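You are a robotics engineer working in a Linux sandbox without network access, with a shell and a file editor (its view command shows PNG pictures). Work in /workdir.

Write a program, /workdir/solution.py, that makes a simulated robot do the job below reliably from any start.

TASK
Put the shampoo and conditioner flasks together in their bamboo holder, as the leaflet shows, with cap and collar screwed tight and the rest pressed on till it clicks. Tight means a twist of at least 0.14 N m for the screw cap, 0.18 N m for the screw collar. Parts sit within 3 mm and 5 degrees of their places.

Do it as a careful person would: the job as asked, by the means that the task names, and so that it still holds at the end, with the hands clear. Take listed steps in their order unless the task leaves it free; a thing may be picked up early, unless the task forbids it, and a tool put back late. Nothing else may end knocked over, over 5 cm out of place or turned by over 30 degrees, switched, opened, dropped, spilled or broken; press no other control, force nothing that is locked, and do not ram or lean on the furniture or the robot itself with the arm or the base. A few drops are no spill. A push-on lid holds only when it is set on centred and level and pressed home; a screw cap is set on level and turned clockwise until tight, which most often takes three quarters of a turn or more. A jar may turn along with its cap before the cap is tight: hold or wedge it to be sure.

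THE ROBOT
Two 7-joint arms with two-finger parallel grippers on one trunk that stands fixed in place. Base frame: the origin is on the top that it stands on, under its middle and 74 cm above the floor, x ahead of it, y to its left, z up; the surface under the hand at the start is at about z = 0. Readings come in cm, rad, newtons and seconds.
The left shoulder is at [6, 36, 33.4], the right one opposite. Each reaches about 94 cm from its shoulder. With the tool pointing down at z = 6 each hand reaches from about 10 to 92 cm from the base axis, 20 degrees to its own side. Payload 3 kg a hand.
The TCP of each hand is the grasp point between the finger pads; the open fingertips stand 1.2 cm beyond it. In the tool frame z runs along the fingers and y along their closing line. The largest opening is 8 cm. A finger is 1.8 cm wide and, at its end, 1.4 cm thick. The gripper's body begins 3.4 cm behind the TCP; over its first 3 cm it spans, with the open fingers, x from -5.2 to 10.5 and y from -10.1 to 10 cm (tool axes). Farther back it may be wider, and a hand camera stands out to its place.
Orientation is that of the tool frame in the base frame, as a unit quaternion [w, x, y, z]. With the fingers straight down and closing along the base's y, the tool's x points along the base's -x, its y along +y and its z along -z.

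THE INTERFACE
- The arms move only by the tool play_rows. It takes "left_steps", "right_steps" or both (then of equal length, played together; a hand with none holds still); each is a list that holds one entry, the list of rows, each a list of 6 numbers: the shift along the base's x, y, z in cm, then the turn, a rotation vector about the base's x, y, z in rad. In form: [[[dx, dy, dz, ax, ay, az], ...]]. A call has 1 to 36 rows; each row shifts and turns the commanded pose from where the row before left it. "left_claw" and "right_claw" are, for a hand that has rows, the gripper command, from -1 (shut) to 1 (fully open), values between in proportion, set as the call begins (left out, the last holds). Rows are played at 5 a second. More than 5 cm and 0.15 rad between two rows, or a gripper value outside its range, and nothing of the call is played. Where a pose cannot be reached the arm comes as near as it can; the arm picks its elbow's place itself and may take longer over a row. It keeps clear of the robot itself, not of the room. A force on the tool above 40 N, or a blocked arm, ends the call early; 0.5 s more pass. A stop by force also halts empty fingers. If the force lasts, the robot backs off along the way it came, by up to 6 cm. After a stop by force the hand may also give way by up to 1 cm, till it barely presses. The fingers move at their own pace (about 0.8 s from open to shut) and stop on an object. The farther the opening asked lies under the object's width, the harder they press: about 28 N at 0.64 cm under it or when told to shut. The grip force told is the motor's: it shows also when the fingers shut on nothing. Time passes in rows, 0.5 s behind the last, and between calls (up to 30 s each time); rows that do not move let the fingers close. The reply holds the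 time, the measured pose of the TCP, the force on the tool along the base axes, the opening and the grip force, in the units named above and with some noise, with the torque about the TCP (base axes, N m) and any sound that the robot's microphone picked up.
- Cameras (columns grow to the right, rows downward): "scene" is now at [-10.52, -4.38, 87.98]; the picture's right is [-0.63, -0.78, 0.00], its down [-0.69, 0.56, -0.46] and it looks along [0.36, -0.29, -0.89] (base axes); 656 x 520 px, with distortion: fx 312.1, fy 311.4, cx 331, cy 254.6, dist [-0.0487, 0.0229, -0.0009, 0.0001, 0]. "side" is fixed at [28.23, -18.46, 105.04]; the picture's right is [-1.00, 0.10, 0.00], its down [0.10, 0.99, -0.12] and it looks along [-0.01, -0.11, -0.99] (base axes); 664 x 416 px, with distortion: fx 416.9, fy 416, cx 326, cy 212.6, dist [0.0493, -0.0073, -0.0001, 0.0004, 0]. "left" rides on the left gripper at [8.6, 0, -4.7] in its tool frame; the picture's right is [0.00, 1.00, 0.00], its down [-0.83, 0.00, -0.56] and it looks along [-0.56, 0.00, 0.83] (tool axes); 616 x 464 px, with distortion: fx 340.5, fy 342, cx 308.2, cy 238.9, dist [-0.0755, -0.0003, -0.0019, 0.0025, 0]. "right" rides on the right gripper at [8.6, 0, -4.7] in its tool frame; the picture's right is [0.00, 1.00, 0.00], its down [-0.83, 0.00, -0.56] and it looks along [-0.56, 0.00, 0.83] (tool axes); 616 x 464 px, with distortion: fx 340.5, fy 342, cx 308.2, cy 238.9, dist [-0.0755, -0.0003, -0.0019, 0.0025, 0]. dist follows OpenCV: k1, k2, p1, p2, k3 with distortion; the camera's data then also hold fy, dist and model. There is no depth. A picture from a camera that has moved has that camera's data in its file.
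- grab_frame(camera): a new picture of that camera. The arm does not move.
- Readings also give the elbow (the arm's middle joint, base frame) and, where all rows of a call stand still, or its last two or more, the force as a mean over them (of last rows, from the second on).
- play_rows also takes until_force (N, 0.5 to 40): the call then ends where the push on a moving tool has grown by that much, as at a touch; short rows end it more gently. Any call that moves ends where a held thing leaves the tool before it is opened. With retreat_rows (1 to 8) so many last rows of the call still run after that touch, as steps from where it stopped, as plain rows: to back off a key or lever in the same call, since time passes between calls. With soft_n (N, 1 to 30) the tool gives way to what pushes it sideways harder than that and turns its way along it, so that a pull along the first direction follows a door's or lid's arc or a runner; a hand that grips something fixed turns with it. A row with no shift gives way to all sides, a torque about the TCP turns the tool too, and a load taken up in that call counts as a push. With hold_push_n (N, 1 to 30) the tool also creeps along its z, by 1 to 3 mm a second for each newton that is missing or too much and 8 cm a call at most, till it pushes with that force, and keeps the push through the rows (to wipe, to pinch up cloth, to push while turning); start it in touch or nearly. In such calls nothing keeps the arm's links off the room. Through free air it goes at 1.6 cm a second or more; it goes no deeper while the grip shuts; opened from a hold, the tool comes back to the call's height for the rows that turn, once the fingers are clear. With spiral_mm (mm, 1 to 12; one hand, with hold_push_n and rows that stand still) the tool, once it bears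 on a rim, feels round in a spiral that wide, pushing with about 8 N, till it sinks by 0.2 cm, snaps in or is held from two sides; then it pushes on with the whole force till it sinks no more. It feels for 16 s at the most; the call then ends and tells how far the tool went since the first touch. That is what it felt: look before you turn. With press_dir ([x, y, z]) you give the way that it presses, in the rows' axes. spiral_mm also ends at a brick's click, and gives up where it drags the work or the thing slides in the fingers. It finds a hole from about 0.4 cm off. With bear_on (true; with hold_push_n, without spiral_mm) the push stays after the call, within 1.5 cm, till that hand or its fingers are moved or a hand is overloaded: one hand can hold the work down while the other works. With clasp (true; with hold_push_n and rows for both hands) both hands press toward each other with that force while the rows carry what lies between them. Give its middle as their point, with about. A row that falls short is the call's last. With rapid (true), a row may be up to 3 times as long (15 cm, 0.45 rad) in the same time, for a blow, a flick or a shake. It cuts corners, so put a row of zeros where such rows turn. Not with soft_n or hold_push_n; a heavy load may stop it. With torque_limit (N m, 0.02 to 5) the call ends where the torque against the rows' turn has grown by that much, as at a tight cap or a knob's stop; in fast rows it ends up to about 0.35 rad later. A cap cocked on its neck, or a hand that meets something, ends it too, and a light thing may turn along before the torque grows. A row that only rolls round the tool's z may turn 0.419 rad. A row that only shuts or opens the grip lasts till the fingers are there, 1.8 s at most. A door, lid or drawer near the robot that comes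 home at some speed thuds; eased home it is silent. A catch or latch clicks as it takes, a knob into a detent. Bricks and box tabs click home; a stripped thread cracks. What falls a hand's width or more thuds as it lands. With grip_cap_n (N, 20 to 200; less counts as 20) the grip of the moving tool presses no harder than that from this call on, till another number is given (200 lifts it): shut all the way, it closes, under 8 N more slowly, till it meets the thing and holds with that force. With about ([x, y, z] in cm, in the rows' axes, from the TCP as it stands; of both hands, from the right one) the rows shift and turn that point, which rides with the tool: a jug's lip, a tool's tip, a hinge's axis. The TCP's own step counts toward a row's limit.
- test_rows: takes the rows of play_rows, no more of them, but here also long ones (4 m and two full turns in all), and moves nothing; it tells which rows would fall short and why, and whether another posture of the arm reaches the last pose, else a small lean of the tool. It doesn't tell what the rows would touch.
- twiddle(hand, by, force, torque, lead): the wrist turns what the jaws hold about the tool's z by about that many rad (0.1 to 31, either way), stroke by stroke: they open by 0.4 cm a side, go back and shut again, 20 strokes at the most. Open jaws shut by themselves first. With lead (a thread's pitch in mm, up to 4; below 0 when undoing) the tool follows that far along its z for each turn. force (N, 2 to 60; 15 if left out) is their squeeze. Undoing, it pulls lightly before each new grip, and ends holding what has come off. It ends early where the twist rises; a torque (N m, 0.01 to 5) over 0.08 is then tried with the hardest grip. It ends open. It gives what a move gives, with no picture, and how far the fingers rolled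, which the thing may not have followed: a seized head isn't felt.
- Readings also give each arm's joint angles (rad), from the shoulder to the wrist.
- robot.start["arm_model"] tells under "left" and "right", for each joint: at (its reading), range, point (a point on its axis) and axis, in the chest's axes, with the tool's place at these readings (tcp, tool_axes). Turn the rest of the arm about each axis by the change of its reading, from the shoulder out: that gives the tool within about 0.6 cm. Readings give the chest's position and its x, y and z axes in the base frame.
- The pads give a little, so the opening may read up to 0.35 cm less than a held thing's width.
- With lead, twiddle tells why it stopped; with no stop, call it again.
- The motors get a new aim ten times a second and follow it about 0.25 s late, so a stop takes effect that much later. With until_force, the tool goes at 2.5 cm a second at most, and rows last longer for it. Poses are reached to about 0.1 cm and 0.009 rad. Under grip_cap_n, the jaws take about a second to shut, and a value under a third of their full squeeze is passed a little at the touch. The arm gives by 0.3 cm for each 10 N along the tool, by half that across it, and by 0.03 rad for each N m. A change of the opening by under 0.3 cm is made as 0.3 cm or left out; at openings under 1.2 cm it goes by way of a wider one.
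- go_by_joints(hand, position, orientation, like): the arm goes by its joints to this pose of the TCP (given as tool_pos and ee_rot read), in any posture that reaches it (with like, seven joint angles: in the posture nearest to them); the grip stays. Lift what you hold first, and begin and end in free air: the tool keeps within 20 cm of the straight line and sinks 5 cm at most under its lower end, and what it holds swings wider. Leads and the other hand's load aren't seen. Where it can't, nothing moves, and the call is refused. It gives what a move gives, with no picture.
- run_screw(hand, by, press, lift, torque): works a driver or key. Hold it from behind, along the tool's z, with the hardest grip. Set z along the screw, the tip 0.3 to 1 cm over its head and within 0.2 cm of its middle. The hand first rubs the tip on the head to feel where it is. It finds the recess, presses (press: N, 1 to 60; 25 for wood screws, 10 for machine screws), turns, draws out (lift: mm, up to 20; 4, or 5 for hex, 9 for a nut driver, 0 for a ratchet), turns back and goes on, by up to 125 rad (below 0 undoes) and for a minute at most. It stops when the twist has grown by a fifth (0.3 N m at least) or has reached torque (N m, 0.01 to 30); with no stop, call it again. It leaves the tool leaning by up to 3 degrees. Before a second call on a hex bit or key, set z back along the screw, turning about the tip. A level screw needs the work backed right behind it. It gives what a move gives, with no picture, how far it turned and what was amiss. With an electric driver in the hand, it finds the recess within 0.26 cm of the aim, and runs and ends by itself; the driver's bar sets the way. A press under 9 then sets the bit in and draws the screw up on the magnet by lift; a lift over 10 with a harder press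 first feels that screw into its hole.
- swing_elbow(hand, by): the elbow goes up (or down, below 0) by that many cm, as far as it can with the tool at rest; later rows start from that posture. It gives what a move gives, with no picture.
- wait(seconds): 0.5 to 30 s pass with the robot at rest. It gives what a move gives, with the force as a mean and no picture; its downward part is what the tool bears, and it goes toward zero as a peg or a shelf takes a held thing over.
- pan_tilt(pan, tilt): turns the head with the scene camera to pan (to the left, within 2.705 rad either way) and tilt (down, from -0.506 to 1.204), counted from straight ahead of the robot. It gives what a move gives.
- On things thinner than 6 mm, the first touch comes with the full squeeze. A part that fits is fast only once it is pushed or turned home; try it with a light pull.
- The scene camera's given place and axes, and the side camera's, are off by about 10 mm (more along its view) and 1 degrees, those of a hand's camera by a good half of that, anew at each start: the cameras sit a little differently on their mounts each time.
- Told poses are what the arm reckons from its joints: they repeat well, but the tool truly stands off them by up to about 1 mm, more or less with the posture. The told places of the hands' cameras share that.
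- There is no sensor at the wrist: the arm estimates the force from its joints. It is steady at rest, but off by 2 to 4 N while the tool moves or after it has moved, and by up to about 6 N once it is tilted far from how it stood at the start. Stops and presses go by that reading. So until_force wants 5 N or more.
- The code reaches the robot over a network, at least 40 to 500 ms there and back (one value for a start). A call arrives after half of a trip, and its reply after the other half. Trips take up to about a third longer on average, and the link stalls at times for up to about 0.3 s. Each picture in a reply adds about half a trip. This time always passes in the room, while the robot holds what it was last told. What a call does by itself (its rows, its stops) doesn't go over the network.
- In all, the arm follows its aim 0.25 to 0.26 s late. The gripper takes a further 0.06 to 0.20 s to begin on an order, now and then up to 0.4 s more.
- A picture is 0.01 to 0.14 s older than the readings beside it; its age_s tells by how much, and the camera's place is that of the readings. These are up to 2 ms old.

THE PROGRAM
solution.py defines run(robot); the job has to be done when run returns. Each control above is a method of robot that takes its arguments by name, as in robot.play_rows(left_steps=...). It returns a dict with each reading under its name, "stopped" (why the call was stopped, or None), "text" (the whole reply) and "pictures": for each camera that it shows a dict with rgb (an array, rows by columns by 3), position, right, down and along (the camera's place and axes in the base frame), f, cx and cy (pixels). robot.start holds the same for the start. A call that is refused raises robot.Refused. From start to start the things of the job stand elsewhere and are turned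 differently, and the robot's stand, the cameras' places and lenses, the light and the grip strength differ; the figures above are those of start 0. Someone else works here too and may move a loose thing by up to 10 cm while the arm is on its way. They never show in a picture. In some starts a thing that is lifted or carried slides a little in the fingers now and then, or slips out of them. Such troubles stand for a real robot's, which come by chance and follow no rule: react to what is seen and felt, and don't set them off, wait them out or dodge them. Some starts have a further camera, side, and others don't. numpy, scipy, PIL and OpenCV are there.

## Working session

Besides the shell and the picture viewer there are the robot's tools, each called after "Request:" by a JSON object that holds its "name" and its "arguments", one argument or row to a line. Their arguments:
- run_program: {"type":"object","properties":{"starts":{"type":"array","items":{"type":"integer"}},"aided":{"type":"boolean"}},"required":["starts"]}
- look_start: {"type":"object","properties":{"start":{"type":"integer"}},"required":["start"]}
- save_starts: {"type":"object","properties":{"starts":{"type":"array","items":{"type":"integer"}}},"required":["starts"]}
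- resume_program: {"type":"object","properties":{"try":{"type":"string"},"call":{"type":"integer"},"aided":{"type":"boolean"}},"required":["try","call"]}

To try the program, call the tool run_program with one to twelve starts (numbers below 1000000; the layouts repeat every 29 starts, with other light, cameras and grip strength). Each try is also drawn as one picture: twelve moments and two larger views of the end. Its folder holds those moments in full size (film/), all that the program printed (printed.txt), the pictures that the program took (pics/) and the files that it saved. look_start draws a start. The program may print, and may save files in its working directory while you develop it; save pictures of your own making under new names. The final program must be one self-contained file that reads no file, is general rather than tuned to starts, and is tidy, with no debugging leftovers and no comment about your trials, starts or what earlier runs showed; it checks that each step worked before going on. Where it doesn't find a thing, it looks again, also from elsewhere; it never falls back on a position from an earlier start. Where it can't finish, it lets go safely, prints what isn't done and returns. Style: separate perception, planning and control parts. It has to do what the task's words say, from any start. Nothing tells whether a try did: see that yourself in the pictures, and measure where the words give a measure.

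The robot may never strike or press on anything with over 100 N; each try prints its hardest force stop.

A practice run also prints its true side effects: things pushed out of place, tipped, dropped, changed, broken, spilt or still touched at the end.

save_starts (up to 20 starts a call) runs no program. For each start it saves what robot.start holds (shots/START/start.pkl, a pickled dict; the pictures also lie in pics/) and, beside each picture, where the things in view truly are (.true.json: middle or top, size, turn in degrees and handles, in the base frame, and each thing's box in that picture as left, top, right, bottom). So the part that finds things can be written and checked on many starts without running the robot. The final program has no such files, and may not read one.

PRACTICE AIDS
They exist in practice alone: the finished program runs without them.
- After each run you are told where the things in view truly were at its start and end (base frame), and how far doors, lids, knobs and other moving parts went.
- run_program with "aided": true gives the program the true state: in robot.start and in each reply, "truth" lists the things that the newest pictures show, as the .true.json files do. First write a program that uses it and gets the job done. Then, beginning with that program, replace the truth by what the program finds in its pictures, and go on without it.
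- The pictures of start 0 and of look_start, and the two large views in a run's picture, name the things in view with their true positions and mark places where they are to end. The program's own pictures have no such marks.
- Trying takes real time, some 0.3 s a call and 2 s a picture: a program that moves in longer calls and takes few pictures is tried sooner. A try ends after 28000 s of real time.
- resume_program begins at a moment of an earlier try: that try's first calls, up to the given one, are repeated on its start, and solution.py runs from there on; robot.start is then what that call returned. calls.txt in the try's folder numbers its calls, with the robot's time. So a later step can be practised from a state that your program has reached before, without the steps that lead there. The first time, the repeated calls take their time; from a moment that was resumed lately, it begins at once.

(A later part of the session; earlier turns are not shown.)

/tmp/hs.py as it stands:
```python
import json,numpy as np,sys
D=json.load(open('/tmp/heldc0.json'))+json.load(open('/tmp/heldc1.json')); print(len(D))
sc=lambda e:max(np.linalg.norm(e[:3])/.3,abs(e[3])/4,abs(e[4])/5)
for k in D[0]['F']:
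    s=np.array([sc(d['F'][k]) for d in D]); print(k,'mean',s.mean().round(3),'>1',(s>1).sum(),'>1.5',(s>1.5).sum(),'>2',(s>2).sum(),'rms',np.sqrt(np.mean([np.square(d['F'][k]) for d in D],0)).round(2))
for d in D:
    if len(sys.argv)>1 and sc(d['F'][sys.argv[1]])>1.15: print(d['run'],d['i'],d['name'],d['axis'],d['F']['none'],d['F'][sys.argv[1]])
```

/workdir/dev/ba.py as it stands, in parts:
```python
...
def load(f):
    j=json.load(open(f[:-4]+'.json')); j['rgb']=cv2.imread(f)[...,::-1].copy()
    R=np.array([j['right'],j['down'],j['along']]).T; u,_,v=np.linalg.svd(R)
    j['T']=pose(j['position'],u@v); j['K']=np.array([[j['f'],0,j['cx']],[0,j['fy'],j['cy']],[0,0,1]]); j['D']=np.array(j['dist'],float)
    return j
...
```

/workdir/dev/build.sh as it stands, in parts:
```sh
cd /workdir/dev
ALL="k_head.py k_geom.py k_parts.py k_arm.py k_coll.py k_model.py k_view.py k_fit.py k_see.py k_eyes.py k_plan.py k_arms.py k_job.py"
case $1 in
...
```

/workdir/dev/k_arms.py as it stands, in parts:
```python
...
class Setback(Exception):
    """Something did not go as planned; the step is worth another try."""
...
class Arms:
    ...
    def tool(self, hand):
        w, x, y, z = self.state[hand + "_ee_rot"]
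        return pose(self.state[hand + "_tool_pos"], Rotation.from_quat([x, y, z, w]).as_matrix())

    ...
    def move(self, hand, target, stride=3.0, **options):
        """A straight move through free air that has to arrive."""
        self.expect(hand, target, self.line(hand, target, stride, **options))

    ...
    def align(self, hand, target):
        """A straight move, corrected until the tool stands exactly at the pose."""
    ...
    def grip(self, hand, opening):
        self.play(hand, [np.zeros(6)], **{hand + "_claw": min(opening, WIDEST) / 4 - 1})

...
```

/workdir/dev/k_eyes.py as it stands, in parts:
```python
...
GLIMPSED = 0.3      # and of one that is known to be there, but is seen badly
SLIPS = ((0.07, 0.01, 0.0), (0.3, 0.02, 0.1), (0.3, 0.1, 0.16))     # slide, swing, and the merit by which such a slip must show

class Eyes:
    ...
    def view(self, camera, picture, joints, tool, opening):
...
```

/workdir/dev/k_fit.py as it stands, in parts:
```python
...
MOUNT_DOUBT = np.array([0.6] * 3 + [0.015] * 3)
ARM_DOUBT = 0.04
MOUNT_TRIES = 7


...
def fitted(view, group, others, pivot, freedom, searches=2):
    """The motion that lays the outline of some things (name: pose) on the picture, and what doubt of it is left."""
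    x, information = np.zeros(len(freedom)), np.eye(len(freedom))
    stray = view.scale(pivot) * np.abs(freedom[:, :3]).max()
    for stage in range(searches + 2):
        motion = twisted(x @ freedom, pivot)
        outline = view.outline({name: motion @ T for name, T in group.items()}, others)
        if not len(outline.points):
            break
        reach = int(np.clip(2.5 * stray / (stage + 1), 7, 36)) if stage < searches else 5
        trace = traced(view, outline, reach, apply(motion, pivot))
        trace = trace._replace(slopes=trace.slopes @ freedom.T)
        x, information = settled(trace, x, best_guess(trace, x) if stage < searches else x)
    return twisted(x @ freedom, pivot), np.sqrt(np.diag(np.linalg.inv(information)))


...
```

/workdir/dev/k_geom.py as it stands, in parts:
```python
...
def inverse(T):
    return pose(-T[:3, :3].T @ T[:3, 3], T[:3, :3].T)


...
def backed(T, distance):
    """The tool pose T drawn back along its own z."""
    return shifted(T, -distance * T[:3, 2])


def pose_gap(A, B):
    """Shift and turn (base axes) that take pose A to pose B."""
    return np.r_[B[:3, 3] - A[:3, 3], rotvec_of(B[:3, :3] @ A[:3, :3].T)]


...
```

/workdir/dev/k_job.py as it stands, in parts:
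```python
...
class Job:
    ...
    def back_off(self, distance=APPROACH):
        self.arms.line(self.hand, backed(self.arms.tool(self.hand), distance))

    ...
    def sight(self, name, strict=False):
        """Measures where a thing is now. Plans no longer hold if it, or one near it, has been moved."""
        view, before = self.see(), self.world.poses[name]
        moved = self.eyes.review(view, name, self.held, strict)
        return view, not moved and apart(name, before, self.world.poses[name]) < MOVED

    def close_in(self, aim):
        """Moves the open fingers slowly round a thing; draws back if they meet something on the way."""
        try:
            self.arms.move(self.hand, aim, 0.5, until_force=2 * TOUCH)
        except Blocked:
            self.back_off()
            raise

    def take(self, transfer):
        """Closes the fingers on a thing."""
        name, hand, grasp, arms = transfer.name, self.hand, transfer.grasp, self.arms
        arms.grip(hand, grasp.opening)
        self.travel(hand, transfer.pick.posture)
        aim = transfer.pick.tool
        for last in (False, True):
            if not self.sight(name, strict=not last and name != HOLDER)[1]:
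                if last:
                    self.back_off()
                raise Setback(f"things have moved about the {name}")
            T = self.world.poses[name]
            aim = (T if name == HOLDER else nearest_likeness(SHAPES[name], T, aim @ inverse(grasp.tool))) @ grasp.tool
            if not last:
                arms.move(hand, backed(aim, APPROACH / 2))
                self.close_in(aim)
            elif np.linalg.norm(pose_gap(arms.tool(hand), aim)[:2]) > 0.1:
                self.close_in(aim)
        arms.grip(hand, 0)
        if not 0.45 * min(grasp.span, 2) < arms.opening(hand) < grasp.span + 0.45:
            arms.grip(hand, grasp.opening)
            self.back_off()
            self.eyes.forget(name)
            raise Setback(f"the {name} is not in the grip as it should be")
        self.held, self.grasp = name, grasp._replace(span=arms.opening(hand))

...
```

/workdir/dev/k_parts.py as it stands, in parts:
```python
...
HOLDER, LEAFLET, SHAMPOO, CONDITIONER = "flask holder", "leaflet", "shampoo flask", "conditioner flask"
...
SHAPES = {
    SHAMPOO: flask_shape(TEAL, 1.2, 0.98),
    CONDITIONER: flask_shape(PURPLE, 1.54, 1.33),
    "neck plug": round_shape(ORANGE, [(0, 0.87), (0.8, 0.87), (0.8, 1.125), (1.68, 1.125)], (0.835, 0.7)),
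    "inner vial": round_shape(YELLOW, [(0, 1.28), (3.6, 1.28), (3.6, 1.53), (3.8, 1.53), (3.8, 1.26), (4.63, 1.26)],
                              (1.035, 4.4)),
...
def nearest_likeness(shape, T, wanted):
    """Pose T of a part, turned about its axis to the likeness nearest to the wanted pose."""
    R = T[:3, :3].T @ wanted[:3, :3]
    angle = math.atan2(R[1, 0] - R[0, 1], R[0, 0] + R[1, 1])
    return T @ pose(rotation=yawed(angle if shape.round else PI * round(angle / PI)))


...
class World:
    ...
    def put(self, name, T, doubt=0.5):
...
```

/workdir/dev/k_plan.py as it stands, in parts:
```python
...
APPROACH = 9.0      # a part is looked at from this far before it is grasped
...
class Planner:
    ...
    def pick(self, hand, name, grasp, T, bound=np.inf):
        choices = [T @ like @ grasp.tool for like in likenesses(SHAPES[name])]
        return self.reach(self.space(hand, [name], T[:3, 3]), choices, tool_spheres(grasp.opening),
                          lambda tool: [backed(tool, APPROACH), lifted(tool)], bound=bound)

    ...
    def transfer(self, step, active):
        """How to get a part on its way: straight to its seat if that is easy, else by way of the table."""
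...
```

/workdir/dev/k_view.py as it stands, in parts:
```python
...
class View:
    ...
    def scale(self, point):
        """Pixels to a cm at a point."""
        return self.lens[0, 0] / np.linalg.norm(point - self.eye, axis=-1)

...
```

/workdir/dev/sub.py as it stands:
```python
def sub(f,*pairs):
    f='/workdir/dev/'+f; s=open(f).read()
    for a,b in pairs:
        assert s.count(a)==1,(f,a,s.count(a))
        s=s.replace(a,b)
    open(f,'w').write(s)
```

```bash
cd /workdir/dev; python3 - <<'E'
from sub import sub
sub('k_fit.py',("""        trace = trace._replace(slopes=trace.slopes @ freedom.T)
""","""        trace = trace._replace(slopes=trace.slopes @ freedom.T, weights=trace.weights / (1 + (MODEL_DOUBT * scale) ** 2))
"""),("""    stray = view.scale(pivot) * np.abs(freedom[:, :3]).max()
""","""    scale = view.scale(pivot)
    stray = scale * np.abs(freedom[:, :3]).max()
"""),("ARM_DOUBT = 0.04\n","ARM_DOUBT = 0.04\nMODEL_DOUBT = 0.03\n"))
sub('k_eyes.py',("SLIPS = ((0.07, 0.01, 0.0), (0.3, 0.02, 0.1), (0.3, 0.1, 0.16)) ","SLIPS = ((0.07, 0.007, 0.0), (0.3, 0.015, 0.08), (0.3, 0.12, 0.3))"))
sub('k_job.py',("""        aim = transfer.pick.tool
        for last in (False, True):
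            if not self.sight(name, strict=not last and name != HOLDER)[1]:
                if last:
                    self.back_off()
                raise Setback(f"things have moved about the {name}")
            T = self.world.poses[name]
            aim = (T if name == HOLDER else nearest_likeness(SHAPES[name], T, aim @ inverse(grasp.tool))) @ grasp.tool
            if not last:
                arms.move(hand, backed(aim, APPROACH / 2))
                self.close_in(aim)
            elif np.linalg.norm(pose_gap(arms.tool(hand), aim)[:2]) > 0.1:
                self.close_in(aim)
        arms.grip(hand, 0)
""","""        if not self.sight(name, strict=name != HOLDER)[1]:
            raise Setback(f"things have moved about the {name}")
        T, planned = self.world.poses[name], transfer.pick.tool @ inverse(grasp.tool)
        aim = (T if name == HOLDER else nearest_likeness(SHAPES[name], T, planned)) @ grasp.tool
        arms.move(hand, backed(aim, APPROACH / 2))
        self.close_in(aim)
        if not self.sight(name)[1]:
            self.back_off()
            raise Setback(f"things have moved about the {name}")
        self.world.put(name, T, self.world.doubts[name])     # the sight from farther off is the more exact one
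        arms.align(hand, aim)
        arms.grip(hand, 0)
"""))
E
cd ..; cat > /tmp/var.txt <<'E'
{'none':(0,None),'K':(0,((0.07, 0.007, 0.0), (0.3, 0.015, 0.08), (0.3, 0.12, 0.3))),'L':(0,((0.07, 0.007, 0.0), (0.3, 0.015, 0.08), (0.3, 0.12, 0.45)))}
E
(python3 dev/t_held4.py 0 & python3 dev/t_held4.py 1; wait); python3 /tmp/hs.py K; for s in 129 136 137 139 143 133; do echo == $s; grep -E -B3 -A1 "BAD|LOST|REFUSED|slipped|force on the tool|not in the grip|exceed" runs/019_start$s/log.txt | cut -c1-200; done
```

```text
526
none mean 0.554 >1 48 >1.5 21 >2 11 rms [0.14 0.05 0.1  1.3  1.66]
K mean 0.409 >1 16 >1.5 2 >2 0 rms [0.1  0.05 0.07 1.07 0.82]
L mean 0.409 >1 17 >1.5 2 >2 0 rms [0.1  0.05 0.07 1.08 0.8 ]
016_start11 53 conditioner flask [0.75, -0.01, -0.66] [0.17, -0.0, 0.26, 0.4, 2.6] [0.02, -0.03, 0.39, 0.9, 1.9]
017_start15 31 inner vial [0.86, 0.01, -0.51] [0.32, 0.12, -0.21, -2.3, 0] [0.31, 0.17, -0.19, -1.6, 0]
019_start128 83 tall flask top [1.0, 0.0, -0.04] [-0.11, -0.07, 0.26, -5.2, 0] [-0.22, -0.09, 0.24, -5.3, 0]
019_start128 87 tall flask top [1.0, -0.0, -0.04] [-0.12, 0.03, -0.06, -5.5, -4.7] [-0.2, 0.02, 0.06, -6.0, -4.7]
019_start128 89 tall flask top [1.0, -0.02, -0.03] [-0.12, 0.1, -0.03, -1.8, -5.5] [-0.24, 0.09, 0.13, -2.4, -6.2]
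019_start130 22 inner vial [-0.05, 0.0, -1.0] [-0.25, 0.01, 0.12, -4.0, 0] [-0.3, 0.0, 0.21, -1.1, 0]
019_start137 69 tall flask top [0.9, 0.01, -0.45] [-0.1, -0.04, 0.01, 0.0, 4.2] [-0.28, -0.05, 0.2, 0.6, 0.1]
019_start143 57 nozzle insert [-0.25, -0.0, -0.97] [0.37, 0.02, -0.55, -7.3, 0] [0.32, 0.03, -0.28, -6.8, 0]
018_start120 43 inner vial [0.74, -0.0, -0.67] [-0.34, -0.04, -0.09, -7.2, 0] [0.13, -0.05, 0.13, -6.9, 0]
== 129
   v42 sight nozzle insert by [ 0.05 -0.05 -0.  ] err [-0.05  0.04 -0.03] tilt 0 yaw 0
  #210 play_rows right {'until_force': 14.0} t=441.3 p=[33.96, 5.59, 2.0] F=[-0.5, -0.3, 0.8] o=4.06  
   v43 sight nozzle insert by [ 0.01  0.05 -0.01] err [-0.04  0.09 -0.03] tilt 0 yaw 0
  #213 play_rows right {} t=443.8 p=[33.99, 5.62, 2.28] F=[-1.0, -0.8, 3.6] o=1.12 stopped in row 2 (right hand): the force on the tool passed its limit at 40 N (the readings are from after the stop);
#214 t=445.1 fit nozzle insert
--
#227 t=464.4 carry_out screw collar right cost 1.6 lean 0 at [23.7 11.4  1.6] spot None
   v46 sight screw collar by [-0.01  0.02  0.01] err [-0.11 -0.07 -0.05] tilt 0 yaw 0
  #233 play_rows right {'until_force': 14.0} t=474.4 p=[23.6, 11.45, 1.72] F=[0.8, 0.8, 1.3] o=5.12  
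   v47 LOST screw collar by [0. 0. 0. 0. 0. 0.] err [-3.51  6.43 -0.05] tilt 0 yaw 0 BAD
screw collar: things have moved about the screw collar
--
   v59 sight tall flask top by [ 0.   -0.06 -0.01] err [ 0.02  0.01 -0.02] tilt -0 yaw -0
#300 t=651.3 put_down 
  #301 play_rows left {} t=653.7 p=[22.97, 3.3, 9.25] F=[0.6, 0.2, -1.6] o=0.0 stopped in row 7 (left hand): the held thing left the tool; the commanded pose is now the measured one 
tall flask top: the tall flask top slipped out of the fingers
#302 t=655.1 look_at 
--
   v63 sight tall flask top by [-0.04  0.01 -0.01] err [-0.08  0.11 -0.02] tilt -0 yaw -0
#315 t=690.5 put_down 
  #318 play_rows left {} t=697.6 p=[18.58, 6.84, 8.02] F=[-0.3, 2.6, -0.4] o=3.17 stopped in row 10 (left hand): the held thing left the tool; the commanded pose is now the measured one 
tall flask top: the tall flask top slipped out of the fingers
#321 t=701.5 look_at 
--
   v67 sight tall flask top by [-0.    0.08  0.06] err [-0.05  0.02  0.01] tilt 0 yaw 3
#337 t=730.2 fit tall flask top
  #338 play_rows right {} t=732.9 p=[17.88, 9.71, 22.87] F=[-1.1, 1.4, -0.3] o=2.55 stopped in row 10 (right hand): the held thing left the tool; the commanded pose is now the measured one ['heard: th
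tall flask top: the tall flask top slipped out of the fingers
#340 t=734.9 look_at 
== 136
  #263 play_rows right {'until_force': 14.0} t=605.3 p=[26.6, -2.2, 2.81] F=[0.3, -1.3, -0.2] o=5.8  
#266 t=609.5 fit oval compartment
  #270 play_rows right {} t=617.0 p=[26.95, 5.54, 23.86] F=[0.5, -0.9, 1.2] o=0.42 stopped in row 8 (right hand): the held thing left the tool; the commanded pose is now the measured one ['heard: thud
oval compartment: the oval compartment slipped out of the fingers
#276 t=628.2 look_at 
--
   v53 sight oval compartment by [ 0.14 -0.02 -0.  ] err [ 0.06 -0.06  0.  ] tilt -0 yaw -0
  #288 play_rows right {'until_force': 14.0} t=654.7 p=[25.73, 20.75, 3.46] F=[-0.3, -1.1, 0.3] o=6.94  
   v54 sight oval compartment by [ 0.   -0.01 -0.  ] err [ 0.07 -0.07  0.  ] tilt -0 yaw -0
  #290 play_rows right {} t=657.0 p=[25.75, 20.91, 4.03] F=[-1.8, -0.1, 5.1] o=1.59 stopped in row 1 (right hand): the force on the tool passed its limit at 62 N (the readings are from after the stop)
#292 t=659.2 put_down 
== 137
#8 t=12.7 look_at 
   v3 found nozzle insert [ 31.7 -11.4   1. ] tilt 0 err [-0.01 -3.11 -0.03] tilt 0 yaw 0
#10 t=22.7 look_at 
   v4 LOST conditioner flask by [0. 0. 0. 0. 0. 0.] err [-1.69  1.51 -0.09] tilt 0 yaw 5
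#12 t=30.2 look_at 
#12 t=30.2 look_at 
   v5 LOST neck plug by [0. 0. 0. 0. 0. 0.] err [-0.21 -0.32 -0.06] tilt 0 yaw 0
   v2 found conditioner flask [24.1 32.4  7.5] tilt 0 err [ 0.01  0.13 -0.09] tilt 0 yaw 0
--
  #23 play_rows right {'until_force': 14.0} t=54.5 p=[55.06, 30.53, 12.27] F=[0.3, 0.6, 0.3] o=5.71  
#26 t=58.1 fit shampoo flask
  #28 play_rows right {} t=60.4 p=[51.6, 30.57, 20.72] F=[0.5, 0.4, -0.5] o=0.0 stopped in row 3 (right hand): the held thing left the tool; the commanded pose is now the measured one 
shampoo flask: the shampoo flask slipped out of the fingers
#28 t=60.4 look_at 
--
   v20 sight neck plug by [-0.08  0.32 -0.02] err [-0.1   0.36 -0.06] tilt 0 yaw 0
  #83 play_rows right {'until_force': 14.0} t=147.2 p=[27.81, 43.9, 1.66] F=[0.2, 1.0, -0.1] o=3.81  
#86 t=150.4 put_down 
   v21 held neck plug by [-0.01  0.12  0.11] [ 1.  7. -0.] err [-0.3  -0.32 -0.19] tilt 8 yaw 0 BAD
  #102 play_rows right {'until_force': 6.0} t=181.6 p=[20.42, 0.36, 1.76] F=[-1.7, -0.2, 1.9] o=2.21 stopped in row 6 TOUCH 
--
   v44 sight nozzle insert by [-0.14  0.07 -0.02] err [-0.2   0.09 -0.03] tilt 0 yaw 0
  #225 play_rows right {'until_force': 14.0} t=418.8 p=[31.46, -8.17, 2.13] F=[-0.8, 0.2, 0.5] o=4.0  
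#228 t=421.8 fit nozzle insert
  #234 go_by_joints REFUSED it found no way there; nothing moved
   v45 sight conditioner flask by [ 0.01  0.14 -0.01] err [ 0.01  0.04 -0.06] tilt 0 yaw -0
--
   v48 sight screw collar by [-0.   -0.05  0.77] err [ 0.   -0.02 -0.05] tilt 0 yaw 0
  #258 play_rows right {} t=471.2 p=[33.57, 39.53, 6.68] F=[-1.0, -0.2, -1.1] o=1.62 stopped in row 3 (right hand): the held thing left the tool; the commanded pose is now the measured one 
#258 t=471.2 put_down 
screw collar: the screw collar slipped out of the fingers
#259 t=473.9 look_at 
== 139
#8 t=12.0 look_at 
#10 t=21.6 look_at 
   v4 found screw cap [24.7  5.9  1.1] tilt 0 err [ 0.07 -0.61 -0.06] tilt 0 yaw 0
   v4 LOST inner vial by [0. 0. 0. 0. 0. 0.] err [-0.75  0.06 -0.08] tilt 0 yaw 0
#12 t=27.9 look_at 
--
   v24 sight inner vial by [-0.01 -0.05  0.04] err [-0.09  0.01 -0.08] tilt 0 yaw 0
#113 t=205.4 put_down 
  #116 play_rows right {} t=211.4 p=[47.37, -14.41, 13.27] F=[-0.2, 0.3, 0.3] o=0.0 stopped in row 9 (right hand): the held thing left the tool; the commanded pose is now the measured one 
inner vial: the inner vial slipped out of the fingers
#117 t=212.4 look_at 
--
#244 t=466.2 carry_out screw collar left cost 1.9 lean 0 at [ 37.9 -33.4   1.6] spot None
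   v48 sight screw collar by [ 0.06 -0.05 -0.02] err [ 0.05 -0.03 -0.05] tilt 0 yaw 0
  #252 play_rows left {'until_force': 14.0} t=483.9 p=[37.88, -33.42, 1.56] F=[0.0, 0.3, -0.8] o=5.13  
   v49 LOST screw collar by [0. 0. 0. 0. 0. 0.] err [ 1.35  7.37 -0.05] tilt 0 yaw 0 BAD
screw collar: things have moved about the screw collar
--
   v65 sight oval compartment by [ 0.01  0.02 -0.  ] err [0.01 0.02 0.01] tilt 0 yaw 1
#344 t=691.2 fit oval compartment
  #345 play_rows left {} t=692.0 p=[17.1, 2.22, 7.88] F=[-0.3, 1.2, -1.3] o=0.0 stopped in row 1 (left hand): the held thing left the tool; the commanded pose is now the measured one 
oval compartment: the oval compartment slipped out of the fingers
#346 t=693.5 look_at 
--
#427 t=856.5 carry_out short flask top left cost 6.2 lean 27 at [ 18.9 -30.2   1.7] spot [24.  8.  0.]
   v80 sight short flask top by [ 0.03 -0.03  0.01] err [0.06 0.03 0.02] tilt 0 yaw 0
  #434 play_rows left {'until_force': 14.0} t=869.5 p=[19.01, -30.28, 1.69] F=[-0.8, 1.0, 0.2] o=5.63  
   v81 sight short flask top by [-0.51 -0.35  0.29] err [-0.44 -0.32  0.02] tilt 0 yaw 17 BAD
  #436 play_rows left {'until_force': 14.0} t=871.7 p=[18.38, -30.41, 1.74] F=[-1.9, 0.9, 0.4] o=5.63  
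short flask top: the short flask top is not in the grip as it should be
#440 t=877.1 look_at 
== 143
   v2 found neck plug [63.1 36.4  0.8] tilt 0 err [ 0.07 -0.83 -0.06] tilt 0 yaw 0
   v2 found nozzle insert [ 8.5 22.   1. ] tilt 0 err [ 1.92 -0.02 -0.03] tilt 0 yaw 0
#8 t=16.1 look_at 
   v3 found tall flask top [13.9 24.3  3.2] tilt 0 err [-8.23 18.88  1.11] tilt -90 yaw -40 BAD
#10 t=27.1 look_at 
--
#12 t=38.3 look_at 
#12 t=38.3 look_at 
   v2 found shampoo flask [44.8 15.2  7.5] tilt 0 err [ 0.01  0.03 -0.09] tilt 0 yaw -0
   v2 LOST tall flask top by [0. 0. 0. 0. 0. 0.] err [-8.23 18.88  1.11] tilt -90 yaw -40 BAD
   v2 leaflet refined err [0.2 0.1] yaw -0.1
--
   v12 sight shampoo flask by [-0.08  0.02  0.  ] err [-0.05  0.04 -0.09] tilt 0 yaw -0
  #35 play_rows right {} t=103.3 p=[44.8, 15.2, 17.09] F=[0.9, 1.7, -0.2] o=2.67 stopped in row 3 (right hand): the held thing left the tool; the commanded pose is now the measured one 
#35 t=103.3 fit shampoo flask
shampoo flask: the shampoo flask slipped out of the fingers
#37 t=109.0 look_at 
--
#203 t=462.4 carry_out screw cap left cost 4.8 lean 27 at [36.2 50.3  1.7] spot [42. 12.  0.]
   v47 sight screw cap by [ 0.09 -0.01  0.  ] err [ 0.07 -0.11 -0.06] tilt 0 yaw 0
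  #211 play_rows left {'until_force': 14.0} t=487.4 p=[36.37, 50.25, 1.74] F=[-0.6, 1.7, -0.1] o=4.54  
   v48 LOST screw cap by [0. 0. 0. 0. 0. 0.] err [-8.33 -0.11 -0.06] tilt 0 yaw 0 BAD
screw cap: things have moved about the screw cap
--
#395 t=994.2 carry_out tall flask top left cost 6.2 lean 27 at [22.6  5.3  2.7] spot [30.  4.  0.]
   v79 sight tall flask top by [-0.03  0.02  0.  ] err [-0.12 -0.06 -0.02] tilt -0 yaw -0
  #401 play_rows left {'until_force': 14.0} t=1016.8 p=[22.61, 5.38, 2.68] F=[-0.6, 1.5, -2.2] o=7.99  
   v80 sight tall flask top by [-0.5  -0.13  0.02] err [-0.62 -0.12 -0.02] tilt -0 yaw 1 BAD
  #403 play_rows left {'until_force': 14.0} t=1019.7 p=[22.1, 5.25, 2.72] F=[0.3, 0.7, -2.6] o=7.99  
== 133
   v37 sight nozzle insert by [ 0.03  0.04 -0.  ] err [ 0.03  0.06 -0.03] tilt 0 yaw 0
#186 t=394.0 put_down 
  #191 play_rows left {} t=406.9 p=[23.95, 1.35, 17.75] F=[-0.3, -0.6, 0.7] o=0.0 stopped in row 9 (left hand): the held thing left the tool; the commanded pose is now the measured one ['heard: thud']
nozzle insert: the nozzle insert slipped out of the fingers
#191 t=406.9 look_at 
```

```bash
cd /workdir; cat > dev/calls.py <<'E'
import json,sys,numpy as np
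C=json.load(open(f'/workdir/runs/{sys.argv[1]}/calls.json'))
for i in range(int(sys.argv[2]),int(sys.argv[3])+1):
    n,k,r=C[i]; h=k.get('hand') or k.get('camera') or ('left' if 'left_steps' in k else 'right'); rows=k.get(h+'_steps')
    if isinstance(r,str): print(i,n,r); continue
    print(i,n,h,{a:b for a,b in k.items() if a not in(h+'_steps','position','orientation','like','hand','camera')},None if rows is None else (len(rows[0]),np.sum(rows[0],0).round(2).tolist()),*[r.get(h+x) for x in('_tool_pos','_ft_force','_opening','_joint angles')],(r.get('stopped') or '')[:90])
E
python3 dev/calls.py 019_start129 209 215; python3 dev/calls.py 019_start136 286 293; sed -n '/#276 /,/#292 /p' runs/019_start136/log.txt | cut -c1-200; grep -A14 "#292 " runs/019_start136/log.txt | cut -c1-200
```

```text
209 play_rows right {} (2, [0.1, -0.05, -4.52, -0.0, -0.0, -0.0]) [33.99, 5.49, 6.59] [0.6, 0.9, 0.2] 4.06 [0.829, 0.377, 0.131, 2.382, -0.124, 0.386, -0.271] 
210 play_rows right {'until_force': 14.0} (9, [-0.04, 0.05, -4.49, -0.0, -0.0, -0.0]) [33.96, 5.59, 2.0] [-0.5, -0.3, 0.8] 4.06 [0.862, 0.504, 0.093, 2.346, -0.166, 0.302, -0.234] 
211 grab_frame right {} None None None None None 
212 play_rows right {'right_claw': -1.0} (1, [0.0, 0.0, 0.0, 0.0, 0.0, 0.0]) [33.96, 5.59, 2.02] [-0.5, -0.3, 0.7] 2.31 [0.862, 0.504, 0.093, 2.346, -0.166, 0.3, -0.234] 
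213 play_rows right {} (2, [0.0, 0.0, 0.8, 0.0, 0.0, 0.0]) [33.99, 5.62, 2.28] [-1.0, -0.8, 3.6] 1.12 [0.862, 0.497, 0.093, 2.346, -0.166, 0.305, -0.234] stopped in row 2 (right hand): the force on the tool passed its limit at 40 N (the reading
214 play_rows right {} (3, [-0.04, -0.02, 4.74, -0.0, 0.0, -0.0]) [33.99, 5.52, 6.92] [-0.7, 0.5, -0.2] 1.12 [0.829, 0.37, 0.133, 2.381, -0.134, 0.401, -0.26] 
215 play_rows right {} (10, [0.25, 0.22, 13.91, -0.0, -0.0, -0.0]) [34.17, 5.77, 20.81] [0.1, 0.6, 2.4] 1.12 [0.787, 0.052, 0.192, 2.354, -0.031, 0.742, -0.332] 
286 grab_frame right {} None None None None None 
287 play_rows right {} (2, [0.11, 0.0, -4.5, 0.0, 0.0, 0.0]) [25.74, 20.74, 7.85] [-1.3, -1.0, 1.5] 6.94 [1.559, 0.572, -0.319, 2.012, 0.304, 0.604, 1.702] 
288 play_rows right {'until_force': 14.0} (9, [0.02, 0.0, -4.45, 0.0, -0.0, -0.0]) [25.73, 20.75, 3.46] [-0.3, -1.1, 0.3] 6.94 [1.525, 0.668, -0.278, 1.986, 0.339, 0.532, 1.679] 
289 grab_frame right {} None None None None None 
290 play_rows right {'right_claw': -1.0} (1, [0.0, 0.0, 0.0, 0.0, 0.0, 0.0]) [25.75, 20.91, 4.03] [-1.8, -0.1, 5.1] 1.59 [1.527, 0.656, -0.279, 1.99, 0.337, 0.531, 1.679] stopped in row 1 (right hand): the force on the tool passed its limit at 62 N (the reading
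291 play_rows right {} (1, [0.0, 0.0, 0.8, 0.0, 0.0, 0.0]) [25.72, 20.79, 4.77] [0.0, -0.8, 0.0] 1.61 [1.532, 0.639, -0.286, 1.997, 0.328, 0.548, 1.684] 
292 play_rows right {} (3, [0.02, 0.1, 4.26, 0.01, -0.0, 0.0]) [25.76, 20.93, 9.03] [-0.5, -1.9, 0.3] 1.61 [1.557, 0.548, -0.319, 2.016, 0.288, 0.614, 1.714] 
293 play_rows right {} (10, [-0.19, 0.62, 14.55, 0.0, 0.0, 0.01]) [25.51, 21.56, 23.62] [-0.3, -1.7, -1.0] 1.61 [1.592, 0.297, -0.372, 1.958, 0.147, 0.908, 1.805] 
#276 t=628.2 look_at 
#278 t=629.7 look_at 
   v51 found oval compartment [25.7 20.7  2.1] tilt 90 err [ 0.05 -0.12  0.  ] tilt -0 yaw -0
#280 t=634.6 look_at 
#282 t=640.5 carry_out oval compartment right cost 16.1 lean 0 at [25.6 20.8  3.4] spot [29.7  3.4  2.1]
   v53 sight oval compartment by [ 0.14 -0.02 -0.  ] err [ 0.06 -0.06  0.  ] tilt -0 yaw -0
  #288 play_rows right {'until_force': 14.0} t=654.7 p=[25.73, 20.75, 3.46] F=[-0.3, -1.1, 0.3] o=6.94  
   v54 sight oval compartment by [ 0.   -0.01 -0.  ] err [ 0.07 -0.07  0.  ] tilt -0 yaw -0
  #290 play_rows right {} t=657.0 p=[25.75, 20.91, 4.03] F=[-1.8, -0.1, 5.1] o=1.59 stopped in row 1 (right hand): the force on the tool passed its limit at 62 N (the readings are from after the stop)
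#292 t=659.2 put_down 
#292 t=659.2 put_down 
   v55 held oval compartment NOT SEEN
  #303 play_rows right {'until_force': 6.0} t=680.0 p=[32.01, 2.07, 4.07] F=[-0.3, -1.3, 1.5] o=1.09 stopped in row 5 TOUCH 
   v56 MOVED oval compartment by [ 0.5 -0.4  3.3  0.8  1.4 -0. ] err [-0.07 -0.24  0.01] tilt 1 yaw -1
#306 t=682.8 carry_out oval compartment right cost 19.3 lean 27 at [30.6  2.7  3.2] spot [22.  -5.3  2.1]
   v57 sight oval compartment by [0.04 0.13 0.01] 
  #311 play_rows right {'until_force': 14.0} t=697.6 p=[30.75, 2.75, 3.28] F=[0.4, -0.8, 0.8] o=8.01  
   v58 sight oval compartment by [-0.03 -0.02 -0.01] 
#315 t=702.2 put_down 
   v59 held oval compartment by [0.03 0.   0.06] [ 0. -1.  1.] err [-0.02  0.03  0.09] tilt 1 yaw -0
  #322 play_rows right {'until_force': 6.0} t=714.9 p=[21.96, -7.57, 2.98] F=[0.7, -0.2, 1.0] o=6.76 stopped in row 7 TOUCH 
   v60 sight oval compartment by [0.05 0.18 0.01] err [-0.13 -0.12  0.  ] tilt 0 yaw 0
#325 t=717.4 carry_out oval compartment left cost 12.0 lean 25 at [22.1 -7.9  2.1] spot None
   v61 sight oval compartment by [ 0.13  0.13 -0.01] err [-0.02  0.01  0.  ] tilt 0 yaw -0
  #334 play_rows left {'until_force': 14.0} t=743.0 p=[22.05, -7.79, 2.11] F=[1.0, 0.4, -0.3] o=7.98  
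```

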